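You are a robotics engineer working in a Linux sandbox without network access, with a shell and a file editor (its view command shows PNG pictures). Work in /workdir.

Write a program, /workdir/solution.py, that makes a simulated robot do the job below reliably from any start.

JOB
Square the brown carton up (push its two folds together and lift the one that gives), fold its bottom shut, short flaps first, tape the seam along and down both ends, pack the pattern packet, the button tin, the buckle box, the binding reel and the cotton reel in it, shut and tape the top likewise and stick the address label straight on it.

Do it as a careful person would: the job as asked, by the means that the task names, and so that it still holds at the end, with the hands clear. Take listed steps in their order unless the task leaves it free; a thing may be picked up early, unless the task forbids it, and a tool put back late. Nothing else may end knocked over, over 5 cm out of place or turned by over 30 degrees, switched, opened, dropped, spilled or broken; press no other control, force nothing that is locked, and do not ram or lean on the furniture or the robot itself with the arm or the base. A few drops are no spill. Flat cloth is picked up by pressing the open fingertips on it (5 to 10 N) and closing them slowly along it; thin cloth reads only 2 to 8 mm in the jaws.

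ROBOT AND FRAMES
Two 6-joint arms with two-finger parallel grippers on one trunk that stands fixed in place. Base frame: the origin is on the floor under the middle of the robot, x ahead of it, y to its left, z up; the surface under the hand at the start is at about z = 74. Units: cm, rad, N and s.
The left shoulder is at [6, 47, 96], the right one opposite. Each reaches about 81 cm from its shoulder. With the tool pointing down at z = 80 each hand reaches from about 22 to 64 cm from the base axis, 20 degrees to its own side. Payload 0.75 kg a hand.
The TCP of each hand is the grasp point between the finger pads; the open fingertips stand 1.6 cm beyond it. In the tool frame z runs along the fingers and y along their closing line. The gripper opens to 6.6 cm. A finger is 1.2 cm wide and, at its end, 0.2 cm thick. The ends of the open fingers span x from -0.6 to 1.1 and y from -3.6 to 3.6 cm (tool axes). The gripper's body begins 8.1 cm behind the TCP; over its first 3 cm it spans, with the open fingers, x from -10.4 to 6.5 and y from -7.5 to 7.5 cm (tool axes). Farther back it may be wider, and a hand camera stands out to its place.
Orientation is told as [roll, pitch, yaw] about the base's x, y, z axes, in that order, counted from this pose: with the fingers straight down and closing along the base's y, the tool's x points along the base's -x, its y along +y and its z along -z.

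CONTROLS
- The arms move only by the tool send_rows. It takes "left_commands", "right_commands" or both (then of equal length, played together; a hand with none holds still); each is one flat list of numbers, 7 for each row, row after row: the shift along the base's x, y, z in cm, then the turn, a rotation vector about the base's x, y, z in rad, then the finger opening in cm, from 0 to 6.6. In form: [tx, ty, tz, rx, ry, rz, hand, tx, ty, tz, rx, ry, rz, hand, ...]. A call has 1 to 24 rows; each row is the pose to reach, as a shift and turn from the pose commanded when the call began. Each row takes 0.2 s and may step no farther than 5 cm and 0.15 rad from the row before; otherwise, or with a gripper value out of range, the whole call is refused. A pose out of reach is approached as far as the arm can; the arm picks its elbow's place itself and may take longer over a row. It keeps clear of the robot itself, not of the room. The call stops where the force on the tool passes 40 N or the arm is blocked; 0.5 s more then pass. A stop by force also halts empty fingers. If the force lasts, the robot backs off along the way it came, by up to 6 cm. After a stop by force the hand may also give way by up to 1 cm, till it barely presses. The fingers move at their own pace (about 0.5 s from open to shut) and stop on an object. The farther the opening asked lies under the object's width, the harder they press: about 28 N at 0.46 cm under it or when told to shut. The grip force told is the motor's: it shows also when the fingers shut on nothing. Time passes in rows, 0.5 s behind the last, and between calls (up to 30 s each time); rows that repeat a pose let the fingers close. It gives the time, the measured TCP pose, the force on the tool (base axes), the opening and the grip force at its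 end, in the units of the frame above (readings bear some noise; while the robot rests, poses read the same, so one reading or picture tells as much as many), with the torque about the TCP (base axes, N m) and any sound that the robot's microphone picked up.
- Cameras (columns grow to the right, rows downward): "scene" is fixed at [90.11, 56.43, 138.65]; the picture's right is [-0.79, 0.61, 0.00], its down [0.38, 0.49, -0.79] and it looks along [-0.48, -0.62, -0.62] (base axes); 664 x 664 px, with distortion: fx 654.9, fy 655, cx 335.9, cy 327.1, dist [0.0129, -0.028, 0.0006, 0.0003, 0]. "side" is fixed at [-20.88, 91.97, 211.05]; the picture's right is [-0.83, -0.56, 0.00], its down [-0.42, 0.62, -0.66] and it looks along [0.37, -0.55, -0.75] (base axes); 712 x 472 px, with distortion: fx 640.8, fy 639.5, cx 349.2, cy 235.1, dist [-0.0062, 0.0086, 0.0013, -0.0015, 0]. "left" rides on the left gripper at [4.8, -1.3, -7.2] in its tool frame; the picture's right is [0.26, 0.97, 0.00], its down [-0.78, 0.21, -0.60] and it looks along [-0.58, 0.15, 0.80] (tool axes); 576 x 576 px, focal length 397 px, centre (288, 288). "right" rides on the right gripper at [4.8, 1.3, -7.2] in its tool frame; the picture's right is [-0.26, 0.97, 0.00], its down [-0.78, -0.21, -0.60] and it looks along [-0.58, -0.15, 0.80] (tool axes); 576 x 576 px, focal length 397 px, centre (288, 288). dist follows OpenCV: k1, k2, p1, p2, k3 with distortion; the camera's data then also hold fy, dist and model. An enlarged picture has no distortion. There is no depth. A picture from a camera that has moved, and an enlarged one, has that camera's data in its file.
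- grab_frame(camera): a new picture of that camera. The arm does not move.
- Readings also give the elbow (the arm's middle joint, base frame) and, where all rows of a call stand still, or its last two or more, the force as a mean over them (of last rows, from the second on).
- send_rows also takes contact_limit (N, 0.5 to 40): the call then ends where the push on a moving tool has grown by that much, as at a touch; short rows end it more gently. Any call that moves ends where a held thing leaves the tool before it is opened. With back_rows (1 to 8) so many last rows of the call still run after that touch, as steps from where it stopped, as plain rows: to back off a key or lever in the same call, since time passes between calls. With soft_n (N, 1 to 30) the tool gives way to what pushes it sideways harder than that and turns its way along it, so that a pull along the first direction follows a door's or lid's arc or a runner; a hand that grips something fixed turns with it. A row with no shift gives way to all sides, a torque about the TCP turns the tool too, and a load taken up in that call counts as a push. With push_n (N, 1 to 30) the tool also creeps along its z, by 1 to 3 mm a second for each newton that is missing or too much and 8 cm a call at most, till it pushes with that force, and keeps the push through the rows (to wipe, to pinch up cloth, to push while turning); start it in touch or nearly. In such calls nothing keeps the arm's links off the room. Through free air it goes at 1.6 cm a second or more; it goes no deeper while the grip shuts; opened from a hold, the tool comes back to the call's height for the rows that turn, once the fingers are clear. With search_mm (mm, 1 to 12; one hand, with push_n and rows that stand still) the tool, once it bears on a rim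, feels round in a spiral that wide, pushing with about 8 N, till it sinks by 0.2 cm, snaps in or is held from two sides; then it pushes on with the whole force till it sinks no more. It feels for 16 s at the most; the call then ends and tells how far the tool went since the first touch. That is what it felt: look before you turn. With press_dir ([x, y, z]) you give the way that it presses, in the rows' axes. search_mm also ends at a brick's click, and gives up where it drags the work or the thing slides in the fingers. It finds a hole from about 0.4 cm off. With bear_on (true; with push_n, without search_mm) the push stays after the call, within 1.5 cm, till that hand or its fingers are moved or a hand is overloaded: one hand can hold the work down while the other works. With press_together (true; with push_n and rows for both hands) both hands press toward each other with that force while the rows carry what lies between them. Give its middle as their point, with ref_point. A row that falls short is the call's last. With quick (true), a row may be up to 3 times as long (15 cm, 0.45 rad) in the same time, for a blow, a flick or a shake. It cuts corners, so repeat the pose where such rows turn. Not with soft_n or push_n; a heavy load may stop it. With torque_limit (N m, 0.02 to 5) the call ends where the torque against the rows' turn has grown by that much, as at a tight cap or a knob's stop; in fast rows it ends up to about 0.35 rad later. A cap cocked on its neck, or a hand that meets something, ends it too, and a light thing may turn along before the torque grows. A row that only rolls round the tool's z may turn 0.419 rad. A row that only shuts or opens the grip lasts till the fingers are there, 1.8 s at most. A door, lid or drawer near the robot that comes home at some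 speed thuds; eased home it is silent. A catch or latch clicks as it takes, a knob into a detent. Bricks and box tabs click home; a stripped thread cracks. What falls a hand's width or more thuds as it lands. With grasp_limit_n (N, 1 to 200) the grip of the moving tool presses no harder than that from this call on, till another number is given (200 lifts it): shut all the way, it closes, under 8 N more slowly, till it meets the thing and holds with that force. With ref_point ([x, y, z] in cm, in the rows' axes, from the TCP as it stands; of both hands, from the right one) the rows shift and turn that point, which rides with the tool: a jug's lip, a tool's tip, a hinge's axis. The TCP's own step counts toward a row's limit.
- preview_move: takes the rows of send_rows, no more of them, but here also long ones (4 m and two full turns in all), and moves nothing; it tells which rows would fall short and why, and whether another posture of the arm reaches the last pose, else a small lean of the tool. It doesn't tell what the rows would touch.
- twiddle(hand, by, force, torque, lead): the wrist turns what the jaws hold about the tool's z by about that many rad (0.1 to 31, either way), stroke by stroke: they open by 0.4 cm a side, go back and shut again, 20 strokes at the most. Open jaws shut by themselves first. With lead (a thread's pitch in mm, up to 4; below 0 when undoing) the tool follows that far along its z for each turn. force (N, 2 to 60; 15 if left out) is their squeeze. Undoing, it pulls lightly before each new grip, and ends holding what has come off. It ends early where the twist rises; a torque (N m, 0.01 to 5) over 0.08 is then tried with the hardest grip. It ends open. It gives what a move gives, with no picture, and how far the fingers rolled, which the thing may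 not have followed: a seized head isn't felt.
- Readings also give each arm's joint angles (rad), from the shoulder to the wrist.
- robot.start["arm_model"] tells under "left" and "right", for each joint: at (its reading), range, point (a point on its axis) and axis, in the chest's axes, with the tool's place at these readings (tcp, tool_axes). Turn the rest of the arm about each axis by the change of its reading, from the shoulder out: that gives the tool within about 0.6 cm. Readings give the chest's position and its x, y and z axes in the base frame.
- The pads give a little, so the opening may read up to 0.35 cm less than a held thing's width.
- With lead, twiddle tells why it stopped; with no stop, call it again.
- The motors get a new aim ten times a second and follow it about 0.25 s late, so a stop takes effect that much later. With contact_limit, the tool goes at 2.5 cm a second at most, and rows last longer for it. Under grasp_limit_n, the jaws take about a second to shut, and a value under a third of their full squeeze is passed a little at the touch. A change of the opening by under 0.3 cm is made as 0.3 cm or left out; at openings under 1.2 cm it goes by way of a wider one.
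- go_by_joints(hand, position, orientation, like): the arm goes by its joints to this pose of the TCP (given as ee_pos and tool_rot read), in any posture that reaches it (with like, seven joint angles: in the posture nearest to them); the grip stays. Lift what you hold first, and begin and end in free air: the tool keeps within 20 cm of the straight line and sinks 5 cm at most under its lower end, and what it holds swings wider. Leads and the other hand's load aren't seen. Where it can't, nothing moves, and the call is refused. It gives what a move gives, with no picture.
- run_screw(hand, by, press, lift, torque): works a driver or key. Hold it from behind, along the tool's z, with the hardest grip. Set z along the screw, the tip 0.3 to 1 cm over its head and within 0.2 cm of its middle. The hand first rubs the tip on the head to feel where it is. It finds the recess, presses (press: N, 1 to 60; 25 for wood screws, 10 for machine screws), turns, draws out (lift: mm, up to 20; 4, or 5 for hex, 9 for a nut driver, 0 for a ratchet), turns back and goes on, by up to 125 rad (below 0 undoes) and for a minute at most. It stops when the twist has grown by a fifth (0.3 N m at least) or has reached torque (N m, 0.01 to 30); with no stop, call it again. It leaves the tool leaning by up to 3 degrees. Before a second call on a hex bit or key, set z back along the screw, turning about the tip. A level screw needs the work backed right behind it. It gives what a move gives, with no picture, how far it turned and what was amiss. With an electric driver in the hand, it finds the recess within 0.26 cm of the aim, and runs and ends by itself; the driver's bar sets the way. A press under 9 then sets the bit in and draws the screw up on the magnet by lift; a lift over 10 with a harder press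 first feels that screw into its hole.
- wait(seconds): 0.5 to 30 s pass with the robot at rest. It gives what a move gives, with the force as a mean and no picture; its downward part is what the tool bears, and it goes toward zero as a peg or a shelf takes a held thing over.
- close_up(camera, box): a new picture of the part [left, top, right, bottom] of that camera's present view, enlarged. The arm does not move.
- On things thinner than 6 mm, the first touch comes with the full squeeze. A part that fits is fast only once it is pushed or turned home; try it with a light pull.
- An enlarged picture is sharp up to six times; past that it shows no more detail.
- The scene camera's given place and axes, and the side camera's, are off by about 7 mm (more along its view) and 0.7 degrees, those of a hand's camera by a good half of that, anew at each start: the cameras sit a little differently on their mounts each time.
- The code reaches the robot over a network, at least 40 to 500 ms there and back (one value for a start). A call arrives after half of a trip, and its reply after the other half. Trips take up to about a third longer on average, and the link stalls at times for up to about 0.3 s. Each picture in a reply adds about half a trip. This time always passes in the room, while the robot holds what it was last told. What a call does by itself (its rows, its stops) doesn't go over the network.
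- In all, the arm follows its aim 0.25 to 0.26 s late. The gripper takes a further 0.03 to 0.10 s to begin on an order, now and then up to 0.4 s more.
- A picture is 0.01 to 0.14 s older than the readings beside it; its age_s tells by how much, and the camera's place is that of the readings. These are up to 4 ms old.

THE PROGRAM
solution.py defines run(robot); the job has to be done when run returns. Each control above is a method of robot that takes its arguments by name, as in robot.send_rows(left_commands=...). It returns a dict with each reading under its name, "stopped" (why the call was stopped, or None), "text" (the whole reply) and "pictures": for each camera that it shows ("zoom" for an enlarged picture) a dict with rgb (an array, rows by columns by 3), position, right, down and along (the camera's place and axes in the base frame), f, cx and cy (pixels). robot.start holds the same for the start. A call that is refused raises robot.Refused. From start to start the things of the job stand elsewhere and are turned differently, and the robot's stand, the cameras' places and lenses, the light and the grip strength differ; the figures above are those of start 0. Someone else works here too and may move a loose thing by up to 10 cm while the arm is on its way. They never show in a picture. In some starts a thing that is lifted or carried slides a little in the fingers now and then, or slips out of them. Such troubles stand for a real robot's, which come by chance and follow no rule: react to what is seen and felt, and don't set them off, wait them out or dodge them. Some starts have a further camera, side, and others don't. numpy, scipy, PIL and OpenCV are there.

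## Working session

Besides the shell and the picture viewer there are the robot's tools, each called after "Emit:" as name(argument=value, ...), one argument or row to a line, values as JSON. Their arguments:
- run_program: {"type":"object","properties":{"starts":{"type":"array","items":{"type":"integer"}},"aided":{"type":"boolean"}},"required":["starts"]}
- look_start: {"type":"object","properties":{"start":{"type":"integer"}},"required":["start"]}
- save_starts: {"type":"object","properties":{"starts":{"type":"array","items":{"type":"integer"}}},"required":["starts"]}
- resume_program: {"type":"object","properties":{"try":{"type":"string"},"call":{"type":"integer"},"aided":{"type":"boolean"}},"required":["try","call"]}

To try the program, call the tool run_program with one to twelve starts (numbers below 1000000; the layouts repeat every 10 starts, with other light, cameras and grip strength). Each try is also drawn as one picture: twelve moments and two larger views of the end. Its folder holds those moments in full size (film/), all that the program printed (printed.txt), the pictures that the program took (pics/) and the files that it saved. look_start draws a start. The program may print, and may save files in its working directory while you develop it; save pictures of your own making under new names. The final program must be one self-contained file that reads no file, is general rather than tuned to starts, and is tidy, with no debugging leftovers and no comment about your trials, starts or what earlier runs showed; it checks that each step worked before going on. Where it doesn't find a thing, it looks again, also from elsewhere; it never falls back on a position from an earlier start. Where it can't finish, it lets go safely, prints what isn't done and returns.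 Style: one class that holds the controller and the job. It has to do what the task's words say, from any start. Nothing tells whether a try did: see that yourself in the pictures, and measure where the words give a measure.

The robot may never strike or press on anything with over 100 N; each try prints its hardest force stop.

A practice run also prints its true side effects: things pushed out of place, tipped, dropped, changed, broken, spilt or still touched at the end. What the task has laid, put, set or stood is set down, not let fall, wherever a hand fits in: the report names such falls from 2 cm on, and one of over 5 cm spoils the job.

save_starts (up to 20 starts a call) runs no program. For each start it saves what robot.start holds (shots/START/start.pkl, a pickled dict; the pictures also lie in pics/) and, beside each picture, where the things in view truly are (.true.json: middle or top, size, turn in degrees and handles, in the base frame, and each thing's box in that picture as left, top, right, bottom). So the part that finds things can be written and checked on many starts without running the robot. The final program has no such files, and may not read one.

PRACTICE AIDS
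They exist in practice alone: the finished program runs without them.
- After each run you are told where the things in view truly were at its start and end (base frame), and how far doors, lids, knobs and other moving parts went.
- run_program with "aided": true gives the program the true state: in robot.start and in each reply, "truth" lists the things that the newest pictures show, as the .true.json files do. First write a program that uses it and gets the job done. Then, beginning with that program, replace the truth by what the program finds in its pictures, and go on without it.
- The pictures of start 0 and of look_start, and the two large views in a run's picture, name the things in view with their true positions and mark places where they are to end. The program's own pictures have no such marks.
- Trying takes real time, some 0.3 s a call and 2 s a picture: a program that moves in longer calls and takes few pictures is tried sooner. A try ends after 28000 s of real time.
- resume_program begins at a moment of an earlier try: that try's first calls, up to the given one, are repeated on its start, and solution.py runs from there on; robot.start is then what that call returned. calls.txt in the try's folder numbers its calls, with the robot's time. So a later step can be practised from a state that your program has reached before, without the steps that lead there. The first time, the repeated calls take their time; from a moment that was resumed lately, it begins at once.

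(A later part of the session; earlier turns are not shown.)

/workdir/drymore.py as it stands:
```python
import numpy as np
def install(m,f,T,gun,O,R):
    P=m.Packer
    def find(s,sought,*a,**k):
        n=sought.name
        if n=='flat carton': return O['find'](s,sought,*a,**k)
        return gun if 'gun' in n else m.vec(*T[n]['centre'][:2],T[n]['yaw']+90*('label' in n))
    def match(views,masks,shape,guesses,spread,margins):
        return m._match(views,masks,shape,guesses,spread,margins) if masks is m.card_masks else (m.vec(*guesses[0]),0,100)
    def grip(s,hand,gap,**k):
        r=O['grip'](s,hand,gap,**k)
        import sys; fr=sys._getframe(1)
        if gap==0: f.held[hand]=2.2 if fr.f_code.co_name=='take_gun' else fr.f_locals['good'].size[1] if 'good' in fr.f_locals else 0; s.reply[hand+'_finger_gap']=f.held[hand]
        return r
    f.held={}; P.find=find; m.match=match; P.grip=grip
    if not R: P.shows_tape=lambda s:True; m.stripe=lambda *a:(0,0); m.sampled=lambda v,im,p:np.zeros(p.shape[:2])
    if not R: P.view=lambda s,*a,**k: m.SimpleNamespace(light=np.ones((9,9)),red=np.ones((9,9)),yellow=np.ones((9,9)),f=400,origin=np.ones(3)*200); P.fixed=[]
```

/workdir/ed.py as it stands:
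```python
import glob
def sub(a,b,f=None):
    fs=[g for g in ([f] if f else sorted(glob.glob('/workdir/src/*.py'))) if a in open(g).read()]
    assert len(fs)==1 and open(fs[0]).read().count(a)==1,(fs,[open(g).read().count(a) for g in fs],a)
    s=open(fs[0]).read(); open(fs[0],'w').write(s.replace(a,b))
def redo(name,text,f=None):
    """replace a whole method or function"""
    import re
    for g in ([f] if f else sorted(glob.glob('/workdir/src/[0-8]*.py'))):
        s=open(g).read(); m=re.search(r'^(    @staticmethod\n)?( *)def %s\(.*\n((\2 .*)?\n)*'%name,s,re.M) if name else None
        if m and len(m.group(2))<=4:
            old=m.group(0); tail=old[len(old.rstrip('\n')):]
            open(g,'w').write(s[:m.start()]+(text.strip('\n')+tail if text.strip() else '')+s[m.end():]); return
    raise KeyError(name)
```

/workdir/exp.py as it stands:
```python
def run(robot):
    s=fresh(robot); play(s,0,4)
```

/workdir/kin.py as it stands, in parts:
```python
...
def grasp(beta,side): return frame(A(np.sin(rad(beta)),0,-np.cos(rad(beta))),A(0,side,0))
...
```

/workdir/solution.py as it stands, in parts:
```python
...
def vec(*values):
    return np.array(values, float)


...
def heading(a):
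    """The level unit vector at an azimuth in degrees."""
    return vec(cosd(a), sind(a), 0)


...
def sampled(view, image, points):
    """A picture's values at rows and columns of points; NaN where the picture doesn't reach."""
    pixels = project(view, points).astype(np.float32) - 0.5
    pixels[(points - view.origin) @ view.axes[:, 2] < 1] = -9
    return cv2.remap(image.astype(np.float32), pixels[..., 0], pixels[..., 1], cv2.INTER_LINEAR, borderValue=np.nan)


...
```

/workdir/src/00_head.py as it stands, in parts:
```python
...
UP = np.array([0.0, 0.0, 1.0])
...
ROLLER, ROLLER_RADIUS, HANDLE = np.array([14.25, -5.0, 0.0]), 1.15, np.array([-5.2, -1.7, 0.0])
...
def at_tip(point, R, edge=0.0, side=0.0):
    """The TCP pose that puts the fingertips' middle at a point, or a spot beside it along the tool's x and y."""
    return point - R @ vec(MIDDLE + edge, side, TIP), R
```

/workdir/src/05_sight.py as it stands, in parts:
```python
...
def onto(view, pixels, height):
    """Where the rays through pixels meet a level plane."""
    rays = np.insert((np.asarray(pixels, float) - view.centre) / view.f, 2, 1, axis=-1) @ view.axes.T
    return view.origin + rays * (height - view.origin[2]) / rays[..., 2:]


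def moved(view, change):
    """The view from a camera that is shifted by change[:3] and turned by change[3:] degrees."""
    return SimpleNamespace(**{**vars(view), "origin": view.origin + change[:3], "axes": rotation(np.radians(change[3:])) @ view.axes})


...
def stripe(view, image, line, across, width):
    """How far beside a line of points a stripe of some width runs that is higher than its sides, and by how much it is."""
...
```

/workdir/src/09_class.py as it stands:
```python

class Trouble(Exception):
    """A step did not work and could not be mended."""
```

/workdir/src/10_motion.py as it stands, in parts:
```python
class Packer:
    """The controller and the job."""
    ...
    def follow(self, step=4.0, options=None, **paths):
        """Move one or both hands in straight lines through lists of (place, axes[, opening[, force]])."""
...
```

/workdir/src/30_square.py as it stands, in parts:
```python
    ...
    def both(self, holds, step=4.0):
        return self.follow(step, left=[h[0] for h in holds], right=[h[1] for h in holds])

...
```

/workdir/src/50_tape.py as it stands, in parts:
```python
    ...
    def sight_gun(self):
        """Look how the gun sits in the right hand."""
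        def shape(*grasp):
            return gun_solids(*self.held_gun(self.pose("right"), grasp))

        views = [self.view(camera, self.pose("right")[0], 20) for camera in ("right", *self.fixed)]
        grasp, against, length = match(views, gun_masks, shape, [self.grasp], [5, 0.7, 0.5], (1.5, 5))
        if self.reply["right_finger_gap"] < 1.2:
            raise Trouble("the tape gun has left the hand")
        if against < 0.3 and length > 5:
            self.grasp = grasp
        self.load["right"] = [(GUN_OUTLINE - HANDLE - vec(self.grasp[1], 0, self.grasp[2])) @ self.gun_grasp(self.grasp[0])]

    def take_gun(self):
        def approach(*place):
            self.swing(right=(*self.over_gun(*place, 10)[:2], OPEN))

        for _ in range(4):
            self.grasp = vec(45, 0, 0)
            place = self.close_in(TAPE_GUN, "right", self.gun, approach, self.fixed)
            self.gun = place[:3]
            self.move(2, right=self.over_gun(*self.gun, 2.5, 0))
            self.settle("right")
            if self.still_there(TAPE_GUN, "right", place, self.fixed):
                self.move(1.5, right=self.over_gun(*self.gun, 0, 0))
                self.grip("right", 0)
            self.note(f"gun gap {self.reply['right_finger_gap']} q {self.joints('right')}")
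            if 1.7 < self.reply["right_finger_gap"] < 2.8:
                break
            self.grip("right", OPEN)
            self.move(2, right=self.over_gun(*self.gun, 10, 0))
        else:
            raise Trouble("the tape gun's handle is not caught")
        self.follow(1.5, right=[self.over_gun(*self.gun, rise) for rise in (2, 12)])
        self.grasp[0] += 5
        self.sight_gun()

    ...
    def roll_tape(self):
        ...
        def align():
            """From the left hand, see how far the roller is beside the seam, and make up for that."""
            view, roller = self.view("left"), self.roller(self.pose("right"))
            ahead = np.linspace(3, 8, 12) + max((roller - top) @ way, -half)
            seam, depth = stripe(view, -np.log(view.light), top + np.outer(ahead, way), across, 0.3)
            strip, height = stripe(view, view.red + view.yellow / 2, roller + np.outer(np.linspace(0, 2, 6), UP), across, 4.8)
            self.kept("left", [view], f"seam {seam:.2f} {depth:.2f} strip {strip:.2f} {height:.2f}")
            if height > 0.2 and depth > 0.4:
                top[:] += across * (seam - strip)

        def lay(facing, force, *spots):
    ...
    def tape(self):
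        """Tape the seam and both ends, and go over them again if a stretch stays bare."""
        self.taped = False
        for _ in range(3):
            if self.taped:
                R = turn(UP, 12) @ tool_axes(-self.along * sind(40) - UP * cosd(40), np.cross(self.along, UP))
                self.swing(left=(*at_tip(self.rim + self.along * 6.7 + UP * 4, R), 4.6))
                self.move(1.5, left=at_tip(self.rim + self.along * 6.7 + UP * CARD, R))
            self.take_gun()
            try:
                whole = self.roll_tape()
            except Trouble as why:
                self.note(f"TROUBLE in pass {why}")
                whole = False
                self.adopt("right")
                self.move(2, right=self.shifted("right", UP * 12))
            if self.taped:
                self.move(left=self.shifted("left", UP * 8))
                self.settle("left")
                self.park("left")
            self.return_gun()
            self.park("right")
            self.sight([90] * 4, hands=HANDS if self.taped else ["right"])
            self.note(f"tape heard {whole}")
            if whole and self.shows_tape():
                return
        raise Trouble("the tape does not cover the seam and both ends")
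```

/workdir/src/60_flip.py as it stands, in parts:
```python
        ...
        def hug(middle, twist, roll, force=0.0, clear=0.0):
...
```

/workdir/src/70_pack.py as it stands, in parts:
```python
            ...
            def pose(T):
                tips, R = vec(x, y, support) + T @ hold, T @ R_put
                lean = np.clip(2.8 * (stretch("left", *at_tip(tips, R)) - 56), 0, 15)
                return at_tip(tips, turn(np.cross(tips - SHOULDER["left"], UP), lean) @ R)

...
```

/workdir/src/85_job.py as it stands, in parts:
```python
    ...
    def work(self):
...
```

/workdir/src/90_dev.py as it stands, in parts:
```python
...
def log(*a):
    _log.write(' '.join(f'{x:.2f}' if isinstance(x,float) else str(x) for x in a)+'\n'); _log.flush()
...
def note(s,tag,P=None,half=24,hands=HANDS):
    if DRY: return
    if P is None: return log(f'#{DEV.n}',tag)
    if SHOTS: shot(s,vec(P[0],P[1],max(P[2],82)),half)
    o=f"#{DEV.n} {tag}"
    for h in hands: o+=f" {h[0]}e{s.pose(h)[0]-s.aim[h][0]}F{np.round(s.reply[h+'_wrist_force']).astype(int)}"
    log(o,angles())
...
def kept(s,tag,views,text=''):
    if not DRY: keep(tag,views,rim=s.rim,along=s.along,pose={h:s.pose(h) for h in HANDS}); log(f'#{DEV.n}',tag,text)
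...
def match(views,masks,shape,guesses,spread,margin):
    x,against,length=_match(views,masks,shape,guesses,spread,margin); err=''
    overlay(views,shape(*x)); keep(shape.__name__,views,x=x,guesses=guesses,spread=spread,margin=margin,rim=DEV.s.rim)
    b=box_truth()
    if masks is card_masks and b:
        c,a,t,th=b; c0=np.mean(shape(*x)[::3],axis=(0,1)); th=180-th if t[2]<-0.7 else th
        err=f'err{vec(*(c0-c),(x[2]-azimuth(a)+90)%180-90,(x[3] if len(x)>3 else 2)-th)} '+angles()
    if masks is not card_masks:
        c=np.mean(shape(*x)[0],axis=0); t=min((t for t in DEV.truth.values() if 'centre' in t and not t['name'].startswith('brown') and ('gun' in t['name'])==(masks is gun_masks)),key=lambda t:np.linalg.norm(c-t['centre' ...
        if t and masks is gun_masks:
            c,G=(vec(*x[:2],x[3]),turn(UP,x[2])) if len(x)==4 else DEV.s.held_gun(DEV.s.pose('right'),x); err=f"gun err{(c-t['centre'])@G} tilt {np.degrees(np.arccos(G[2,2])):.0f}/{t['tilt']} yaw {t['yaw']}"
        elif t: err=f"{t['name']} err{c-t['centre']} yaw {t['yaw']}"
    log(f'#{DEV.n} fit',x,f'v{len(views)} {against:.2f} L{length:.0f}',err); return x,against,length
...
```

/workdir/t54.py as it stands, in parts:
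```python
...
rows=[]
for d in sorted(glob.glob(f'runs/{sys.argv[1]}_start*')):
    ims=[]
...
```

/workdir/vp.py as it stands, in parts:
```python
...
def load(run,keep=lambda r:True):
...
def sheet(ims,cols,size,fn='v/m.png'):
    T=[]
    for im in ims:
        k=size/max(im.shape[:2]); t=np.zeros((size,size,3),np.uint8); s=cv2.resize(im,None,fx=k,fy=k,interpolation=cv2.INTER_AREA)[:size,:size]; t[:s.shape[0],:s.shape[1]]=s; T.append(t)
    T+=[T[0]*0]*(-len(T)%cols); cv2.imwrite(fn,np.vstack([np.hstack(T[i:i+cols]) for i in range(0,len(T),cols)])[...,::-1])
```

```bash
cd /workdir; export PYTHONPATH=/workdir:$PYTHONPATH; cat > /tmp/e.py <<'E'
from ed import *
sub('''            """From the left hand, see how far the roller is beside the seam, and make up for that."""
            view, roller = self.view("left"), self.roller(self.pose("right"))
            ahead = np.linspace(3, 8, 12) + max((roller - top) @ way, -half)
            seam, depth = stripe(view, -np.log(view.light), top + np.outer(ahead, way), across, 0.3)
            strip, height = stripe(view, view.red + view.yellow / 2, roller + np.outer(np.linspace(0, 2, 6), UP), across, 4.8)
            self.kept("left", [view], f"seam {seam:.2f} {depth:.2f} strip {strip:.2f} {height:.2f}")
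            if height > 0.2 and depth > 0.4:
                top[:] += across * (seam - strip)
''','''            """From the left hand, see how far the roller is beside the seam, bare or taped: the gun has turned so far in the jaws."""
            view, roller = self.view("left"), self.roller(self.pose("right"))
            warmth, line = view.red + view.yellow / 2, top + np.outer(np.linspace(3, 8, 12) + max((roller - top) @ way, -half), way)
            seam, depth = max(stripe(view, -np.log(view.light) / 2, line, across, 0.3), stripe(view, warmth, line, across, 4.8), key=lambda s: s[1])
            strip, height = stripe(view, warmth, roller + np.outer(np.linspace(0, 2, 6), UP), across, 4.8)
            self.kept("left", [view], f"seam {seam:.2f} {depth:.2f} strip {strip:.2f} {height:.2f}")
            if min(height, depth) > 0.2:
                self.grasp[0] += np.degrees((strip - seam) / (ROLLER - HANDLE)[0])
''')
sub("self.grasp[0] += 5","self.grasp[0] += 8")
sub("[self.grasp], [5, 0.7, 0.5], (1.5, 5))","[self.grasp], [4, 0.7, 0.5], (1.5, 5))")
sub("np.degrees(np.arccos(G[2,2]))","np.degrees(np.arccos(np.clip(G[2,2],-1,1)))")
E
python3 /tmp/e.py; cat src/60_flip.py src/70_pack.py src/80_label.py src/85_job.py
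```

```text
    # ---------------------------------------------------------------- turning the carton over

    def turn_over(self, place=(38, -2), yaw=90):
        """Clamp two opposite corner edges in the open jaws and roll the carton half a turn about that diagonal."""
        centre, along, side = self.rim, self.along, np.cross(self.along, UP)
        corner = along * (LONG / 2 + CARD) + side * (WIDE / 2 + CARD)
        start, end = vec(*centre[:2], TABLE + 10.3), vec(*place[:2], TABLE + 7.6)
        high = vec(40, -4, TABLE + 20)
        swivel = (117 - azimuth(corner), yaw + azimuth(along) - 2 * azimuth(corner))

        def hug(middle, twist, roll, force=0.0, clear=0.0):
            B, hands = turn(UP, twist) @ turn(corner, roll), []
            for sign, tilt, aside in ((1, 25, -12), (-1, 40, 8)):
                out = turn(UP, aside) @ unit(along + side) * sign
                R = B @ tool_axes(-out * cosd(tilt * cosd(roll)) - UP * sind(tilt * cosd(roll)), np.cross(out, UP) * -sign)
                spot = corner * sign - turn(UP, 2 * aside) @ unit(along + side) * sign * OPEN / 2 + out * clear
                hands.append((*at_tip(middle + B @ spot, R), OPEN, B @ unit(corner) * -sign * force))
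            return hands

        left, right = hug(start + UP * 12, 0, 0, 0, 8)
        self.swing(right=right[:3])
        self.rewind("left", *left[:2], 1)
        self.both([hug(start, 0, 0, 0, 6)])
        self.settle(*HANDS)
        self.note("before", centre)
        self.both([hug(start, 0, 0, 0, 0), hug(start, 0, 0, 6), hug(start, 0, 0, 12)], 1.0)
        self.note("hug", centre)
        self.both([hug(start + (high - start) * f + UP * 2 * (f < 0.3), swivel[0] * f, 0, 12) for f in (0, 0.5, 1)], 2.0)
        self.note("up", high)
        for rolls in np.arange(7.5, 181, 7.5).reshape(4, -1):
            self.both([hug(high, swivel[0], roll, 12) for roll in rolls])
            self.note("roll", high)
        self.both([hug(high + (end + UP * 2 - high) * f, np.interp(f, [0, 1], swivel), 180, 12) for f in (0.3, 0.6, 1)], 2.5)
        self.note("low", end)
        self.both([hug(end - UP * 0.5, swivel[1], 180, 12), hug(end - UP * 0.5, swivel[1], 180, 0), hug(end + UP, swivel[1], 180, 0, 4)], 0.8)
        self.both([hug(end + UP * 12, swivel[1], 180, 0, 4.5)])
        self.note("down", end)
        self.place(vec(*place, TABLE + HIGH + 0.2), yaw, 90, [0] * 4)
        self.park(*HANDS)
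        self.sight(hands=HANDS, slack=3)

    # ---------------------------------------------------------------- packing

    def spread(self):
        """Bend both long flaps outward, so that a hand gets in between them."""
        def push(angle, clear=0.0, force=0.0, rise=0.0):
            hands = []
            for hand in HANDS:
                out, own = np.cross(along, UP) * MIRROR[hand], -along * MIRROR[hand]
                R = tool_axes(-UP * cosd(28) - own * sind(28), np.cross(own, UP))
                hands.append(self.on_flap(rim + out * WIDE / 2 + own / 2 + UP * rise, -out, angle, R, 5.3, clear, force=force))
            return hands

        rim, along = self.rim, self.along
        left, right = push(0, 1.8, 0, 5)
        self.swing(left=(left[0] + UP * 2 + along * 4, left[1], 0), right=(right[0] + UP * 2 - along * 4, right[1], 0))
        self.both([(left, right), push(0, 1.8)])
        self.both([push(a, 0, np.interp(a, [0, 15, 90], [0, 5, 10])) for a in (0, 10, 20, 30, 38, 45)], 1.2)
        self.both([push(35), push(20), push(5, 1), push(5, 1, 0, 6)], 2)
        self.move(**{h: self.shifted(h, UP * 4 - along * MIRROR[h] * 10) for h in HANDS})
        self.place(rim, azimuth(along), self.shear, [-SPLAY, 0] * 2)
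        self.note("spread", rim)

    def put_in(self, name):
        """Take one of the goods from above and set it down at its place in the carton; False if it doesn't get there."""
        def putting():
            """The thing's place in the carton, the fingertips' place from there, and the tool's axes."""
            R = tool_axes(-UP * cosd(good.lean) - self.along * sind(good.lean), np.cross(self.along, UP))
            return (vec(*self.rim[:2], TABLE + 2 * CARD + good.level) + self.along * good.place,
                    self.along * good.grip + UP * max(1.5, good.size[2] - 0.8) + R[:, 2] * 0.7, R)

        def taking(x, y, yaw, support=BOARD, free=np.full(GRID.shape[:2], 9.0)):
            """Of the ways to grip the thing, the one that is easy to reach and keeps the hand clear; far off, the hand leans out."""
            def pose(T):
                tips, R = vec(x, y, support) + T @ hold, T @ R_put
                lean = np.clip(2.8 * (stretch("left", *at_tip(tips, R)) - 56), 0, 15)
                return at_tip(tips, turn(np.cross(tips - SHOULDER["left"], UP), lean) @ R)

            def effort(pose):
                q, tips = postures("left", *pose)[0], pose[0] + np.outer((-1, 1), pose[1] @ vec(0, 3.6, 0))
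                return (np.abs(q - easy).sum() + 3 * max(stretch("left", *pose) - 55, 0) + 20 * max(0.45 - q[4], 0.2 - room(q), 0)
                        + 5 * (self.headroom("left", *pose, 4, 0) > 0) + 5 * max(1.8 - mapped(free, tips).min(), 0))

            yaws = np.arange(0, 360, 15) if good.mark else (yaw, yaw + 180)
            return min((pose(turn(UP, a - azimuth(self.along))) for a in yaws), key=effort)

        def approach(x, y, yaw):
            R = taking(x, y, yaw)[1]
            self.swing(left=(vec(x, y, sought.height) - R @ vec(-2, 0, 11), R, OPEN))

        def held():
            return -0.7 < self.reply["left_finger_gap"] - good.size[1] < 0.3

        good = GOODS[name]
        sought = Sought(name, *map(colour_masks, good.colours), good_shape(good), BOARD + good.size[2], [0] if good.mark else range(0, 180, 10))
        self.sight(hands=["right"])
        spot, hold, R_put = putting()
        easy = postures("left", *at_tip(spot + hold, R_put))[0]
        place = self.close_in(sought, "left", self.find(sought, "left", vec(48, 38, TABLE)), approach)
        view = self.view("left")
        others = overhead(view, np.any([colour_masks(colour)(view)[0] for colour in ("pale", "yellow", "green", "blue")], axis=0), BOARD + 2.2) > 0.5
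        free = distances(others & (np.linalg.norm(GRID - place[:2], axis=2) > good.size[0] / 2 + 0.8)) * STEP
        p, R = taken = taking(*place[:3], BOARD if place[3] > BOARD - 0.5 else TABLE, free)
        self.note(f"fingers free {mapped(free, p + np.outer((-1, 1), R @ vec(0, 3.6, 0)))}")
        self.swing(left=(p + UP * 8, R))
        self.move(2.5, left=(p + UP * 3, R))
        self.settle("left", within=0.15)
        if self.still_there(sought, "left", place) and self.move(1.0, left=(p, R)) and self.pose("left")[0][2] < p[2] + 0.7:
            self.grip("left", 0)
        self.note(f"{name} gap {self.reply['left_finger_gap']} {self.reply['left_finger_force']}", p, 14, ["left"])
        rise = UP * (HIGH + FLAP + 2 - good.level)
        p, R = at_tip(spot + hold, R_put)
        self.load["left"] = [(block(spot + UP * good.size[2] / 2, turn(UP, azimuth(self.along)), good.size) - p) @ R]
        over = held() and self.move(2, left=(taken[0] + UP * 8, taken[1])) and self.swing(left=(p + rise, R))
        if over and self.follow(1.5, left=[(p + UP * 6, R), (p + UP * 3, R)]):
            self.settle("left")
            self.move(0.7, left=(p - UP * 0.1, R))
        self.note(f"put gap {self.reply['left_finger_gap']}", spot + UP * 10, 18, ["left"])
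        down = over and held() and np.linalg.norm(self.pose("left")[0] - p) < 1.5
        if over and not down and self.move(2, left=(p + rise, R)) and held():
            self.swing(left=(taken[0] + UP * 8, taken[1]))
            self.move(1.0, left=taken)
        self.grip("left", min(good.size[1] + 1.4, OPEN) if down else OPEN)
        del self.load["left"]
        self.move(2, left=self.shifted("left", rise if down else UP * 6))
        return down

    def pack(self):
        self.spread()
        for name in GOODS:
            for _ in range(8):
                self.park(*HANDS)
                if self.put_in(name):
                    break
            else:
                raise Trouble(f"the {name} does not get into the carton")
        self.park(*HANDS)

    def shut_top(self):
        self.sight([-SPLAY, 0] * 2, hands=HANDS)
        for _ in range(3):
            self.fold_shorts()
            self.park(*HANDS)
            self.sight([-SPLAY, 66] * 2, hands=HANDS)
            if self.flaps[1::2].min() > 35:
                break
        else:
            raise Trouble("the short flaps do not stay folded")
        self.anchor("right")
        self.draw_round(vec(39, -5, 0), 146)
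        self.sight([-SPLAY, 66] * 2, hands=["left"])
        self.fold_long(SPLAY)

    # ---------------------------------------------------------------- labelling

    @staticmethod
    def by_label(centre, way, rise=0.0, back=0.0, gap=None):
        """The right hand's pose, a little askew, with the near end of a label between its fingers; `way` runs along the label."""
        R = tool_axes(way * cosd(25) - UP * sind(25), UP) @ turn(vec(0, 1, 0), 15)
        return (*at_tip(centre - way * (3.9 + back) + UP * (0.4 + rise), R), gap)

    def take_label(self):
        """Pinch the end of the label that stands out from the feeder, and peel the label off."""
        def approach(x, y, yaw):
            pose = self.by_label(vec(x, y, FEEDER), heading(yaw), 8, 4, 4.5)
            if self.planned["right"][4] > 0:
                self.park("right")
                self.rewind("right", *pose[:2], 1)
            self.move(right=pose)

        place = self.find(ADDRESS_LABEL, "right", vec(*self.gun[:2], FEEDER), 25)
        for deeper in (0, 0.5, 0.9):
            place = self.close_in(ADDRESS_LABEL, "right", place, approach, self.fixed)
            centre, way = vec(*place[:2], place[3]), heading(place[2])
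            self.move(2, right=self.by_label(centre, way, 0, 4))
            self.settle("right")
            self.move(1, right=self.by_label(centre, way, 0, -deeper))
            self.grip("right", 0)
            self.note("shut", centre, 9, ["right"])
            self.follow(0.8, right=[self.by_label(centre, way, rise, -deeper) for rise in (1.1, 3.6)])
            self.move(2, right=self.by_label(centre, way, 12))
            view, far_half = self.view("right"), centre + way * np.linspace(1, 4.5, 8)[:, None, None] + np.outer(range(-2, 3), np.cross(UP, way))
            self.kept("lifted", [view], f"white {np.nan_to_num(sampled(view, ADDRESS_LABEL.masks(view)[0], far_half)).mean():.2f}")
            if np.nan_to_num(sampled(view, ADDRESS_LABEL.masks(view)[0], far_half)).mean() < 0.7:
                return
        raise Trouble("the label does not come off the feeder")

    def label(self):
        """Lay the label on the top beside the seam, let go of it and press it on."""
        def site(*hands):
            self.sight([90] * 4, hands=hands)
            side = np.cross(UP, self.along)
            return self.rim + UP * 0.25 + side * 3.2, -self.along, side

        self.take_label()
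        centre, way, side = site("left")
        self.follow(3, right=[self.by_label(centre + side * 6 + way * 8, way, 12), self.by_label(centre, way, 9)])
        self.settle("right")
        self.follow(1.0, right=[self.by_label(centre, way, rise) for rise in (3.6, 1.6, 0.7)])
        self.note("laid", centre, 12, ["right"])
        self.follow(1.0, right=[self.by_label(centre, way, rise, back, 1.5) for rise, back in ((1.3, 0), (1.6, 1.5), (1.9, 4.5))])
        self.move(2, right=self.by_label(centre, way, 10, 6.5))
        self.move(right=self.shifted("right", vec(5, -22, 4)))
        self.park("right")
        centre, way, side = site(*HANDS)
        R = self.leaning(-heading(100), 30)
        self.swing(left=(*at_tip(centre + UP * 4, R), 0))
        for a, b in ((4, 2.2), (4, -2.2), (0, 0), (-4, -2.2), (-4, 2.2)):
            spot = centre + way * a + side * b
            self.follow(1.0, left=[at_tip(spot + UP * 1.5, R), (*at_tip(spot + UP * 0.2, R), 0, -UP * 5), at_tip(spot + UP * 1.5, R)])
        self.swing(left=(*forward("left", self.outlooks("left", centre)[0]), OPEN))
        views = [self.view("left")]
        self.park("left")
        views += [self.view(camera, centre, 14) for camera in self.fixed]
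        x, against, length = match(views, stuck_masks, label_shape, [[*centre[:2], azimuth(way), centre[2]]], [2, 2, 10, 0.3], (1.2, 4))
        if against > 0.25 or length < 6 or abs(x[2] - azimuth(way)) > 6:
            raise Trouble("the label is not seen lying straight on the top")

    # ---------------------------------------------------------------- the job

    def steps(self):
        return [("find the carton", self.calibrate), ("square the carton up", self.square), ("fold the bottom shut", self.fold_bottom),
                ("tape the bottom", self.tape), ("turn the carton over", self.turn_over), ("pack the goods", self.pack),
                ("shut the top", self.shut_top), ("tape the top", self.tape), ("stick the label on", self.label)]

    def let_go(self):
        """Put the tape gun back if it is in the hand, open both hands and take them clear."""
        if "right" in self.load:
            with suppress(Exception):
                self.return_gun()
        for hand in HANDS:
            with suppress(Exception):
                self.adopt(hand)
                self.grip(hand, OPEN)
                self.move(2, **{hand: self.shifted(hand, UP * 4 - self.aim[hand][1][:, 2] * 6)})
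                self.park(hand)

    def work(self):
        steps = self.steps()
        for done, (_, step) in enumerate(steps):
            try:
                step()
            except Exception as why:
                self.let_go()
                print(f"Stopped: {why}. Not done: {'; '.join(name for name, _ in steps[done:])}.")
                return
        print("The carton is packed, taped and labelled.")
```

```bash
cd /workdir; python3 -c "import pyflakes" ; python3 -c "import black"; python3 -c "import pycodestyle"; python3 --version; cat src/[0-8]*.py | grep -vE "^\s*self\.(note|rolled|kept)\(" | awk '{n=length($0); if(n>120)a++; if(n>130)b++; if(n>140)c++; if (n>150) d++} END{print NR,a,b,c,d}'; ls runs/067_start136 | grep -v -E "fit_|state_"; cat dry.py | head -60; cat mk.sh lg.sh
```

```text
Python 3.13.15
1624 106 45 23 5
calls.txt
film
film.png
log.txt
pics
printed.txt
solution.py
views.pkl
# python3 dry.py [starts] [v]erbose [r]ender [q]uiet about hands
import pickle,glob,solution as m,fake,sys,numpy as np
from vis import flat_from_truth
from solution import vec,heading,azimuth,UP,turn,block,disc
m.DRY=True; P=m.Packer; O=dict(P.__dict__); R='r' in sys.argv; CARD=(150,122,90)
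def install(S,f):
    c,al,T=flat_from_truth(S%10); w=c+al*7.5; L=T['address label']
    gun=vec(*(vec(*L['centre'])+m.turn(UP,L['yaw']+91)@vec(-2.7,13,0))[:2],L['yaw']+100); P.T=T
    f.things={'carton':[(p,CARD) for p in m.lying(w[0],w[1],azimuth(al))],'gun':list(zip(m.resting_gun(*gun),[(160,108,55),(165,65,60)]))}
    f.things['board']=[(block(vec(*T['button tin']['centre'][:2],74.45),np.eye(3),(34,34,0.9)),(78,82,87))] if 0 else []
    def locate(s,shape,g,*a,**k):
        f.things['carton']=[(p,CARD) for p in shape(*g[0])]; return O['locate'](s,shape,g,*a,**k) if R else vec(*g[0])
    P.locate=locate
    if not R:
        def calibrate(s): s.park(*m.HANDS); s.rim=vec(w[0],w[1],74); s.along=al; s.free=pickle.load(open(sorted(glob.glob(f'runs/067_start12{S%10}/state_*'))[1],'rb'))['free']
        P.calibrate=calibrate
    try: import drymore; drymore.install(m,f,T,gun,O,R)
    except ImportError: pass
for S in [int(a) for a in sys.argv[1:] if a.isdigit()] or range(10):
    print('start',S); f=fake.Fake(S,m,'v' in sys.argv); install(S,f); f.near=1.5 if 'q' in sys.argv else 4.5
    m.run(f)
    print('  calls',f.n,'time',round(f.t),*[l for l in open('log.txt') if 'TROUBLE' in l][-1:])
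#!/bin/bash
cd /workdir; cat src/[0-9]*.py exp.py > solution.py; python3 -c "import solution"
#!/bin/bash
# logs of the newest run; optional start number
n=$(ls runs | tail -1 | cut -d_ -f1); for d in runs/${n}_start${1:-*}; do echo "# $d"; sed 's/array//g; s/  */ /g; s/\[ /[/g; s/ \]/]/g; s/\. / /g; s/\.\]/]/g; s/-0 /0 /g' $d/log.txt; doneTraceback (most recent call last):
  File "<string>", line 1, in <module>
    import pyflakes
ModuleNotFoundError: No module named 'pyflakes'
Traceback (most recent call last):
  File "<string>", line 1, in <module>
    import black
ModuleNotFoundError: No module named 'black'
Traceback (most recent call last):
  File "<string>", line 1, in <module>
    import pycodestyle
ModuleNotFoundError: No module named 'pycodestyle'
```

```bash
cd /workdir; export PYTHONPATH=/workdir:$PYTHONPATH; for s in 132 141 122; do echo "--- $s"; sed 's/array//g; s/  */ /g; s/\[ /[/g; s/ \]/]/g; s/\. / /g; s/\.\]/]/g; s/-0 /0 /g' runs/068_start$s/log.txt | sed -n '/stick the label/,$p' | grep -vE "MOVED.*(tin|reel|box)" | cut -c1-190; done; sed -n '1594p' runs/068_start132/solution.py; grep -n "" runs/068_start132/calls.txt | sed -n '528,538p' | cut -c1-160; cat > t57.py <<'E'
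from vp import *
import sys
from solution import *
ims=[]
for d in sorted(glob.glob(f'runs/{sys.argv[1]}_start*')):
    R=load(d[5:],lambda r:r['tag']=='label_shape')
    if not R or R[-1]['n']<400: continue
    r=R[-1]; v=r['views'][0]; x=r['x']; a,b=np.meshgrid(np.arange(-14,14,0.1),np.arange(-7,13,0.1)); P=vec(x[0],x[1],x[3])+a[...,None]*heading(x[2])-b[...,None]*heading(x[2]+90)*-1
    im=np.nan_to_num(np.stack([sampled(v,v.rgb[...,c],P) for c in range(3)],-1)).astype(np.uint8).copy(); cv2.putText(im,d[-3:],(5,15),0,0.5,(0,0,255)); ims.append(im[:,::-1].copy() if 0 else im)
sheet(ims,4,280)
E
python3 t57.py 068
```

```text
--- 132
== #511 stick the label on t727 real1857
#513 search address label [43 -39.5 -10] 0.82
#519 fit [42.8 -39.5 -5 82.6] v3 0.01 L51 address label err[0.4 0.5 0.2] yaw -95.0
 !! #520 take_label:1594 right hand out of reach, approached as far as the arm can:row 4 (row 4: the arm would meet the robot's body;
#523 shut re[-0.2 0.1 0.6]F[-8 -2 5] th=89 B[b90] T[f90 b90 l90 r90] C[39.9 -6.3 79.2] y150
#526 lifted white 0.00
#528 fit [40 -5.7 149.9 87.6 90 90 90 90] v2 0.03 L63 err[0.1 0.6 0 0 -1.2] th=89 B[b90] T[f90 b90 l90 r90] C[39.9 -6.3 79.2] y150
 MOVED #529 address label [41.6 -39.9 92.3] [37.6 -8.7 91.5] near6
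 MOVED #531 address label [37.7 -8.6 91.2] [38.6 -9 85.3] near6
#532 laid re[-0.1 0.2 0.1]F[-1 -4 2] th=89 B[f90 b90 l90] T[f90 b90 l90 r90] C[40 -6.1 79.2] y150
 MOVED #533 pattern packet [37.5 -5.1 75.7] [34 -3.3 75.7] near12
 MOVED #533 address label [38.6 -9 85.3] [34.6 -7.3 85.6] near6
 MOVED #534 address label [34.6 -7.3 85.6] [34.5 -7.2 84.5] near13
#539 fit [36.3 -4.1 144.7 88.1 90 90 90 90] v2 0.06 L59 
#550 fit [34.7 -6.9 -35.3 84.6] v3 0.00 L72 address label err[0.2 0.3 0.1] yaw -126.0
== #550 end t783 real1994
--- 141
== #501 stick the label on t798 real1786
#503 search address label [51 -51 0] 0.48
#509 fit [51.2 -50.3 -0.3 82.5] v3 0.02 L50 address label err[-0.1 0.4 0.1] yaw -91.0
#513 shut re[0.1 0 0.4]F[-6 1 8] th=89 B[b90] T[b90] C[39.8 -6.1 79.2] y151
 MOVED #514 address label [51.5 -50.7 83.2] [51.1 -50.7 84.8] near6
 MOVED #515 address label [51.1 -50.7 84.8] [50.4 -50.6 92.2] near6
#516 lifted white 0.00
#518 fit [39.4 -5.8 151.2 89 90 90 90 90] v2 0.03 L74 err[-0.4 0.3 0 0.3 -0.1] th=89 T[b90 r90] C[39.8 -6.2 79.2] y151
 MOVED #519 address label [50.3 -50.6 92.1] [37.6 -8.8 90.8] near6
 MOVED #520 address label [37.6 -8.8 90.8] [38.5 -9.2 85.3] near6
#521 laid re[-0.1 0.1 0]F[-1 -4 4] th=89 B[b90 l90] T[f90 b90 l90 r90] C[39.9 -6.2 79.2] y151
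 MOVED #522 pattern packet [37.6 -4.9 75.7] [35.9 -4.2 75.7] near13
 MOVED #522 address label [38.5 -9.2 85.3] [36.4 -8.5 84.5] near8
#528 fit [37.7 -5.3 147.7 89.4 90 90 90 90] v2 0.07 L61 
#539 fit [36.2 -8.2 -32.4 84.6] v3 0.01 L54 address label err[-0.2 0.3 0.1] yaw -123.0
== #539 end t859 real1916
--- 122
== #500 stick the label on t949 real2039
#502 search address label [42.5 -40 -10] 0.37
#504 search address label [42.5 -40 -10] 0.82
#510 fit [42.6 -39.3 -5.1 82.8] v3 0.03 L44 address label err[0.2 0.7 0.4] yaw -95.0
 !! #511 take_label:1594 right hand out of reach, approached as far as the arm can:row 4 (row 4: the arm would meet the robot's body;
#514 shut re[-0.2 -0.1 0.6]F[-8 1 4] th=89 B[b90] T[f90 b90 l90 r90] C[39.7 -6.1 79.2] y154
 MOVED #515 address label [42.5 -40 83.2] [42.4 -40.1 85.1] near6
 MOVED #516 address label [42.4 -40.1 85.1] [41.9 -40.1 92.6] near6
#517 lifted white 0.00
#519 fit [39.7 -5.7 154.1 87.8 90 90 90.4 90] v2 0.00 L78 err[0 0.4 0 -0.2 -1.6] th=89 B[b90] T[b90 l90 r90] C[39.7 -6.1 79.2] y154
 MOVED #520 address label [41.9 -40.2 92.6] [37.8 -9.1 91.1] near6
 MOVED #522 address label [38 -9.1 91.1] [38.7 -9.3 85.4] near6
#523 laid re[0 0.2 0.3]F[-1 -1 3] th=89 B[f90 b90 l90] T[f90 b90 l90 r90] C[39.7 -6 79.2] y154
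#530 fit [39.6 -5.8 154.5 88.3 90 90 90 90] v2 0.08 L70 
#541 fit [38.6 -9.5 -25.4 84.5] v3 0.00 L67 address label err[0 0.2 -0] yaw -116.0
== #541 end t1024 real2205
            self.move(2, right=self.by_label(centre, way, 0, 4))
528:528 742.1 s close_up
529:529 745.8 s send_rows
530:530 746.5 s send_rows
531:531 748.9 s send_rows
532:532 749.0 s close_up
533:533 751.0 s send_rows
534:534 752.6 s send_rows
535:535 754.4 s send_rows
536:536 758.4 s go_by_joints
537:537 759.2 s send_rows
538:538 759.2 s close_up
```

View /workdir/v/m.png

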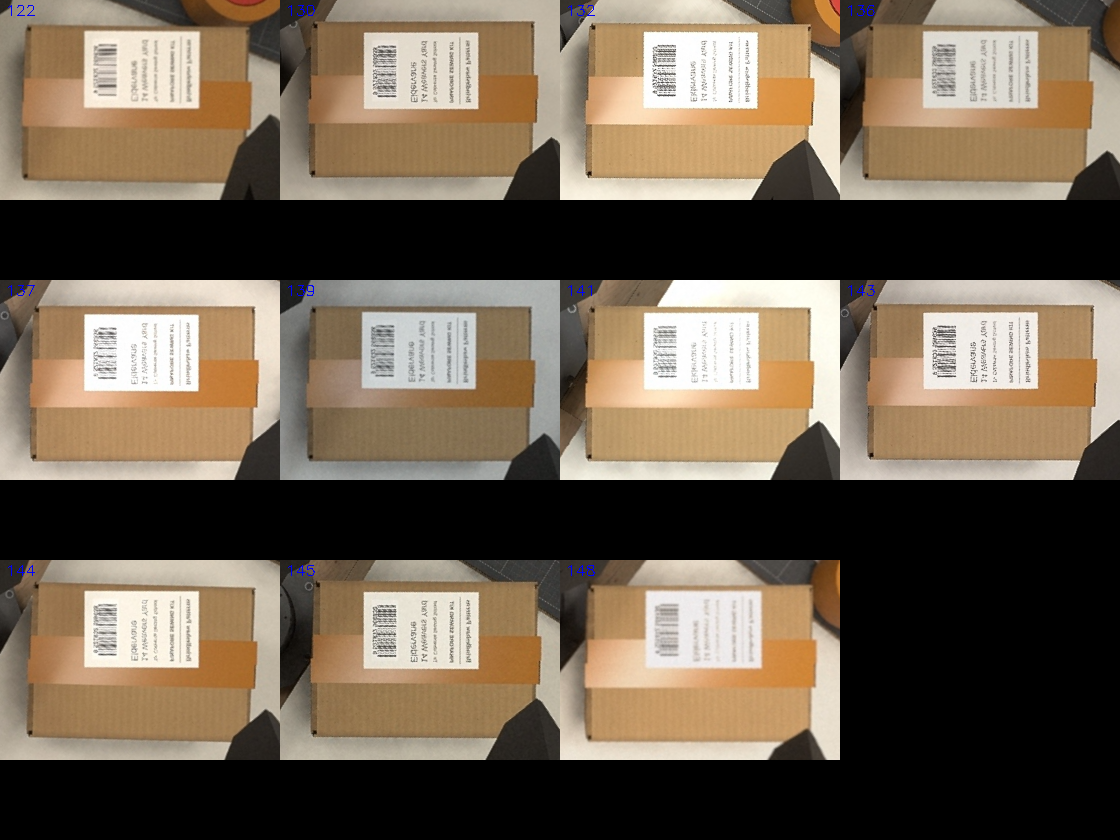

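```bash
cd /workdir; export PYTHONPATH=/workdir:$PYTHONPATH; cat > /tmp/e.py <<'E'
from ed import *
import glob,re
sub('''        for a, b in ((4, 2.2), (4, -2.2), (0, 0), (-4, -2.2), (-4, 2.2)):
            spot = centre + way * a + side * b
            self.follow(1.0, left=[at_tip(spot + UP * 1.5, R), (*at_tip(spot + UP * 0.2, R), 0, -UP * 5), at_tip(spot + UP * 1.5, R)])
''','''        for spot in (centre + way * a + side * b for b in (-2, 2) for a in (4.2, 1.4, -1.4, -4.2)):
            above = at_tip(spot + UP * 1.5, R)
            self.follow(1.0, left=[above, *[(*at_tip(spot + UP * 0.1, R), 0, -UP * 8)] * 2, above])
        self.note("dabbed", centre, 14, ["left"])
''')
sub('''class Trouble(Exception):
    """A step did not work and could not be mended."""


''','')
sub('''            except Trouble as why:
                self.note(f"TROUBLE in pass {why}")
''','''            except RuntimeError:
                self.note(f"TROUBLE in pass {traceback.format_exc()[-200:]}")
''')
for f in glob.glob('src/*.py'):
    s=open(f).read(); open(f,'w').write(s.replace('raise Trouble(','raise RuntimeError('))
sub('''        for rolls in np.arange(7.5, 181, 7.5).reshape(4, -1):
            self.both([hug(high, swivel[0], roll, 12) for roll in rolls])
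            self.note("roll", high)
''','''        self.both([hug(high, swivel[0], roll, 12) for roll in np.arange(7.5, 181, 7.5)])
''')
E
python3 /tmp/e.py; grep -n Trouble src/*.py fake.py drymore.py
cat > fin.py <<'E'
# builds final.py from src (dev lines stripped) and lints it
import glob,re,ast,collections
text=''.join(open(f).read() for f in sorted(glob.glob('/workdir/src/[0-8]*.py')))
text=''.join(l for l in text.splitlines(True) if not re.match(r'\s*self\.(note|rolled|kept)\(',l))
text+='\n\ndef run(robot):\n    Packer(robot).work()\n'
open('/workdir/final.py','w').write(text); tree=ast.parse(text)
used=collections.Counter(n.id for n in ast.walk(tree) if isinstance(n,ast.Name) and isinstance(n.ctx,ast.Load))
used.update(n.attr for n in ast.walk(tree) if isinstance(n,ast.Attribute) and isinstance(n.ctx,ast.Load))
for n in ast.walk(tree):
    if isinstance(n,ast.FunctionDef):
        if not used[n.name] and n.name not in('run','__init__'): print('unused def',n.name)
        loads={m.id for m in ast.walk(n) if isinstance(m,ast.Name) and isinstance(m.ctx,ast.Load)}
        for m in ast.walk(n):
            name=m.id if isinstance(m,ast.Name) and isinstance(m.ctx,ast.Store) else m.arg if isinstance(m,ast.arg) else None
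            if name and name not in loads and name not in('_','self'): print('unused',name,'in',n.name,m.lineno)
    if isinstance(n,(ast.Import,ast.ImportFrom)):
        for a in n.names:
            if not used[a.asname or a.name]: print('unused import',a.name)
    if isinstance(n,ast.Attribute) and isinstance(n.ctx,ast.Store) and not used[n.attr]: print('unused attr',n.attr)
for n in tree.body:
    if isinstance(n,ast.Assign):
        for m in ast.walk(n):
            if isinstance(m,ast.Name) and isinstance(m.ctx,ast.Store) and not used[m.id]: print('unused const',m.id)
print(len(text.splitlines()),'lines;',sum(len(l)>120 for l in text.splitlines()),'over 120')
E
python3 fin.py; printf 'def run(robot):\n    s=fresh(robot); play(s)\n' > exp.py; ./mk.sh; python3 dry.py 12 15 q 2>&1 | tail -12
```

```text
src/09_class.py:3:class Trouble(Exception):
src/20_look.py:81:        raise Trouble(f"the {sought.name} is not to be seen")
src/20_look.py:98:        raise Trouble(f"the {sought.name} cannot be made out from close by")
src/20_look.py:125:            raise Trouble("the views of the flat carton do not agree")
src/20_look.py:157:        raise Trouble("the carton is not as it should be")
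src/30_square.py:128:            raise Trouble("the carton does not stay open")
src/40_turn.py:138:            raise Trouble("the flaps are not shut")
src/40_turn.py:153:                raise Trouble("a short flap does not stay folded")
src/50_tape.py:51:            raise Trouble("the tape gun has left the hand")
src/50_tape.py:75:            raise Trouble("the tape gun's handle is not caught")
src/50_tape.py:116:                raise Trouble("the tape gun does not follow the carton")
src/50_tape.py:156:            raise Trouble("the tape does not take on the seam")
src/50_tape.py:210:            except Trouble as why:
src/50_tape.py:225:        raise Trouble("the tape does not cover the seam and both ends")
src/70_pack.py:96:                raise Trouble(f"the {name} does not get into the carton")
src/70_pack.py:108:            raise Trouble("the short flaps do not stay folded")
src/80_label.py:34:        raise Trouble("the label does not come off the feeder")
src/80_label.py:66:            raise Trouble("the label is not seen lying straight on the top")
unused def onto
unused gap in drive 606
1628 lines; 105 over 120
start 12
Traceback (most recent call last):
  File "/workdir/dry.py", line 20, in <module>
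    print('start',S); f=fake.Fake(S,m,'v' in sys.argv); install(S,f); f.near=1.5 if 'q' in sys.argv else 4.5
                        ~~~~~~~~~^^^^^^^^^^^^^^^^^^^^^
  File "/workdir/fake.py", line 12, in __init__
    s.m=mod; s.v=verbose; s.start=start or pickle.load(open(f'/workdir/shots/{S}/start.pkl','rb')); s.r=dict(s.start); s.n=0; s.t=0
                                                       ~~~~^^^^^^^^^^^^^^^^^^^^^^^^^^^^^^^^^^^^^^
FileNotFoundError: [Errno 2] No such file or directory: '/workdir/shots/12/start.pkl'Traceback (most recent call last):
  File "/tmp/e.py", line 11, in <module>
    sub('''class Trouble(Exception):
    ~~~^^^^^^^^^^^^^^^^^^^^^^^^^^^^^
        """A step did not work and could not be mended."""
        ^^^^^^^^^^^^^^^^^^^^^^^^^^^^^^^^^^^^^^^^^^^^^^^^^^
    
    
    
    
    ''','')
    ^^^^^^^
  File "/workdir/ed.py", line 4, in sub
    assert len(fs)==1 and open(fs[0]).read().count(a)==1,(fs,[open(g).read().count(a) for g in fs],a)
           ^^^^^^^^^^^^^^^^^^^^^^^^^^^^^^^^^^^^^^^^^^^^^
AssertionError: ([], [], 'class Trouble(Exception):\n    """A step did not work and could not be mended."""\n\n\n')
```

```bash
cd /workdir; export PYTHONPATH=/workdir:$PYTHONPATH; python3 - <<'E'
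s=open('/tmp/e.py').read()
a=s.index("sub('''        for a, b in"); b=s.index("sub('''            except Trouble")
s=s[:a]+"open('src/09_class.py','w').write('')\n"+s[b:]
s+="""
t=open('src/05_sight.py').read(); a=t.index('def onto('); b=t.index('def moved(')
open('src/05_sight.py','w').write(t[:a]+t[b:])
open('src/90_dev.py','a').write(t[a:b])
"""
exec(s)
E
cat -A src/09_class.py; head -4 src/10_motion.py | cat -A | cut -c1-60; sed -i '1{/^$/!s/^/\n\n/}' src/10_motion.py; python3 fin.py; grep -n -B3 -A2 "^class" final.py; ./mk.sh; ls shots; python3 dry.py 2 5 q 2>&1 | tail -12
```

```text
$
class Packer:$
    """The controller and the job."""$
$
unused gap in drive 595
1616 lines; 105 over 120
508-TAPE_GUN = Sought("tape gun", gun_masks, gun_masks, resting_gun, TABLE + 5.5, range(-40, 61, 5))
509-ADDRESS_LABEL = Sought("address label", print_masks, colour_masks("white"), label_shape, FEEDER, range(-40, 41, 10))
510-
511:class Packer:
512-    """The controller and the job."""
513-
0
1
103
113
13
15
19
2
23
25
29
3
33
35
39
4
43
45
5
53
55
6
63
65
7
73
8
83
9
93
start 2
  call 138 spread:1463  HANDS 1.4 apart
  call 178 put_in:1520  l: w59.7 room0.38 q4 1.14 jump0.13 q=[0.97, 0.84, 0.54, -0.05, 1.81, -0.62]
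  call 306 label:1603  r: w48.7 room0.33 q4 0.52 jump0.63 q=[1.39, 0.59, 1.47, 1.99, -1.47, 0.64]
  calls 324 time 678
start 5
  call 133 spread:1463  HANDS 1.5 apart
  call 301 label:1603  r: w48.7 room0.36 q4 0.46 jump0.46 q=[1.39, 0.6, 1.47, 1.99, -1.47, 0.64]
  calls 319 time 663
```

```bash
cd /workdir; printf '\n' > src/09_class.py; ./mk.sh; python3 fin.py
```

```text
unused gap in drive 596
1617 lines; 105 over 120
```

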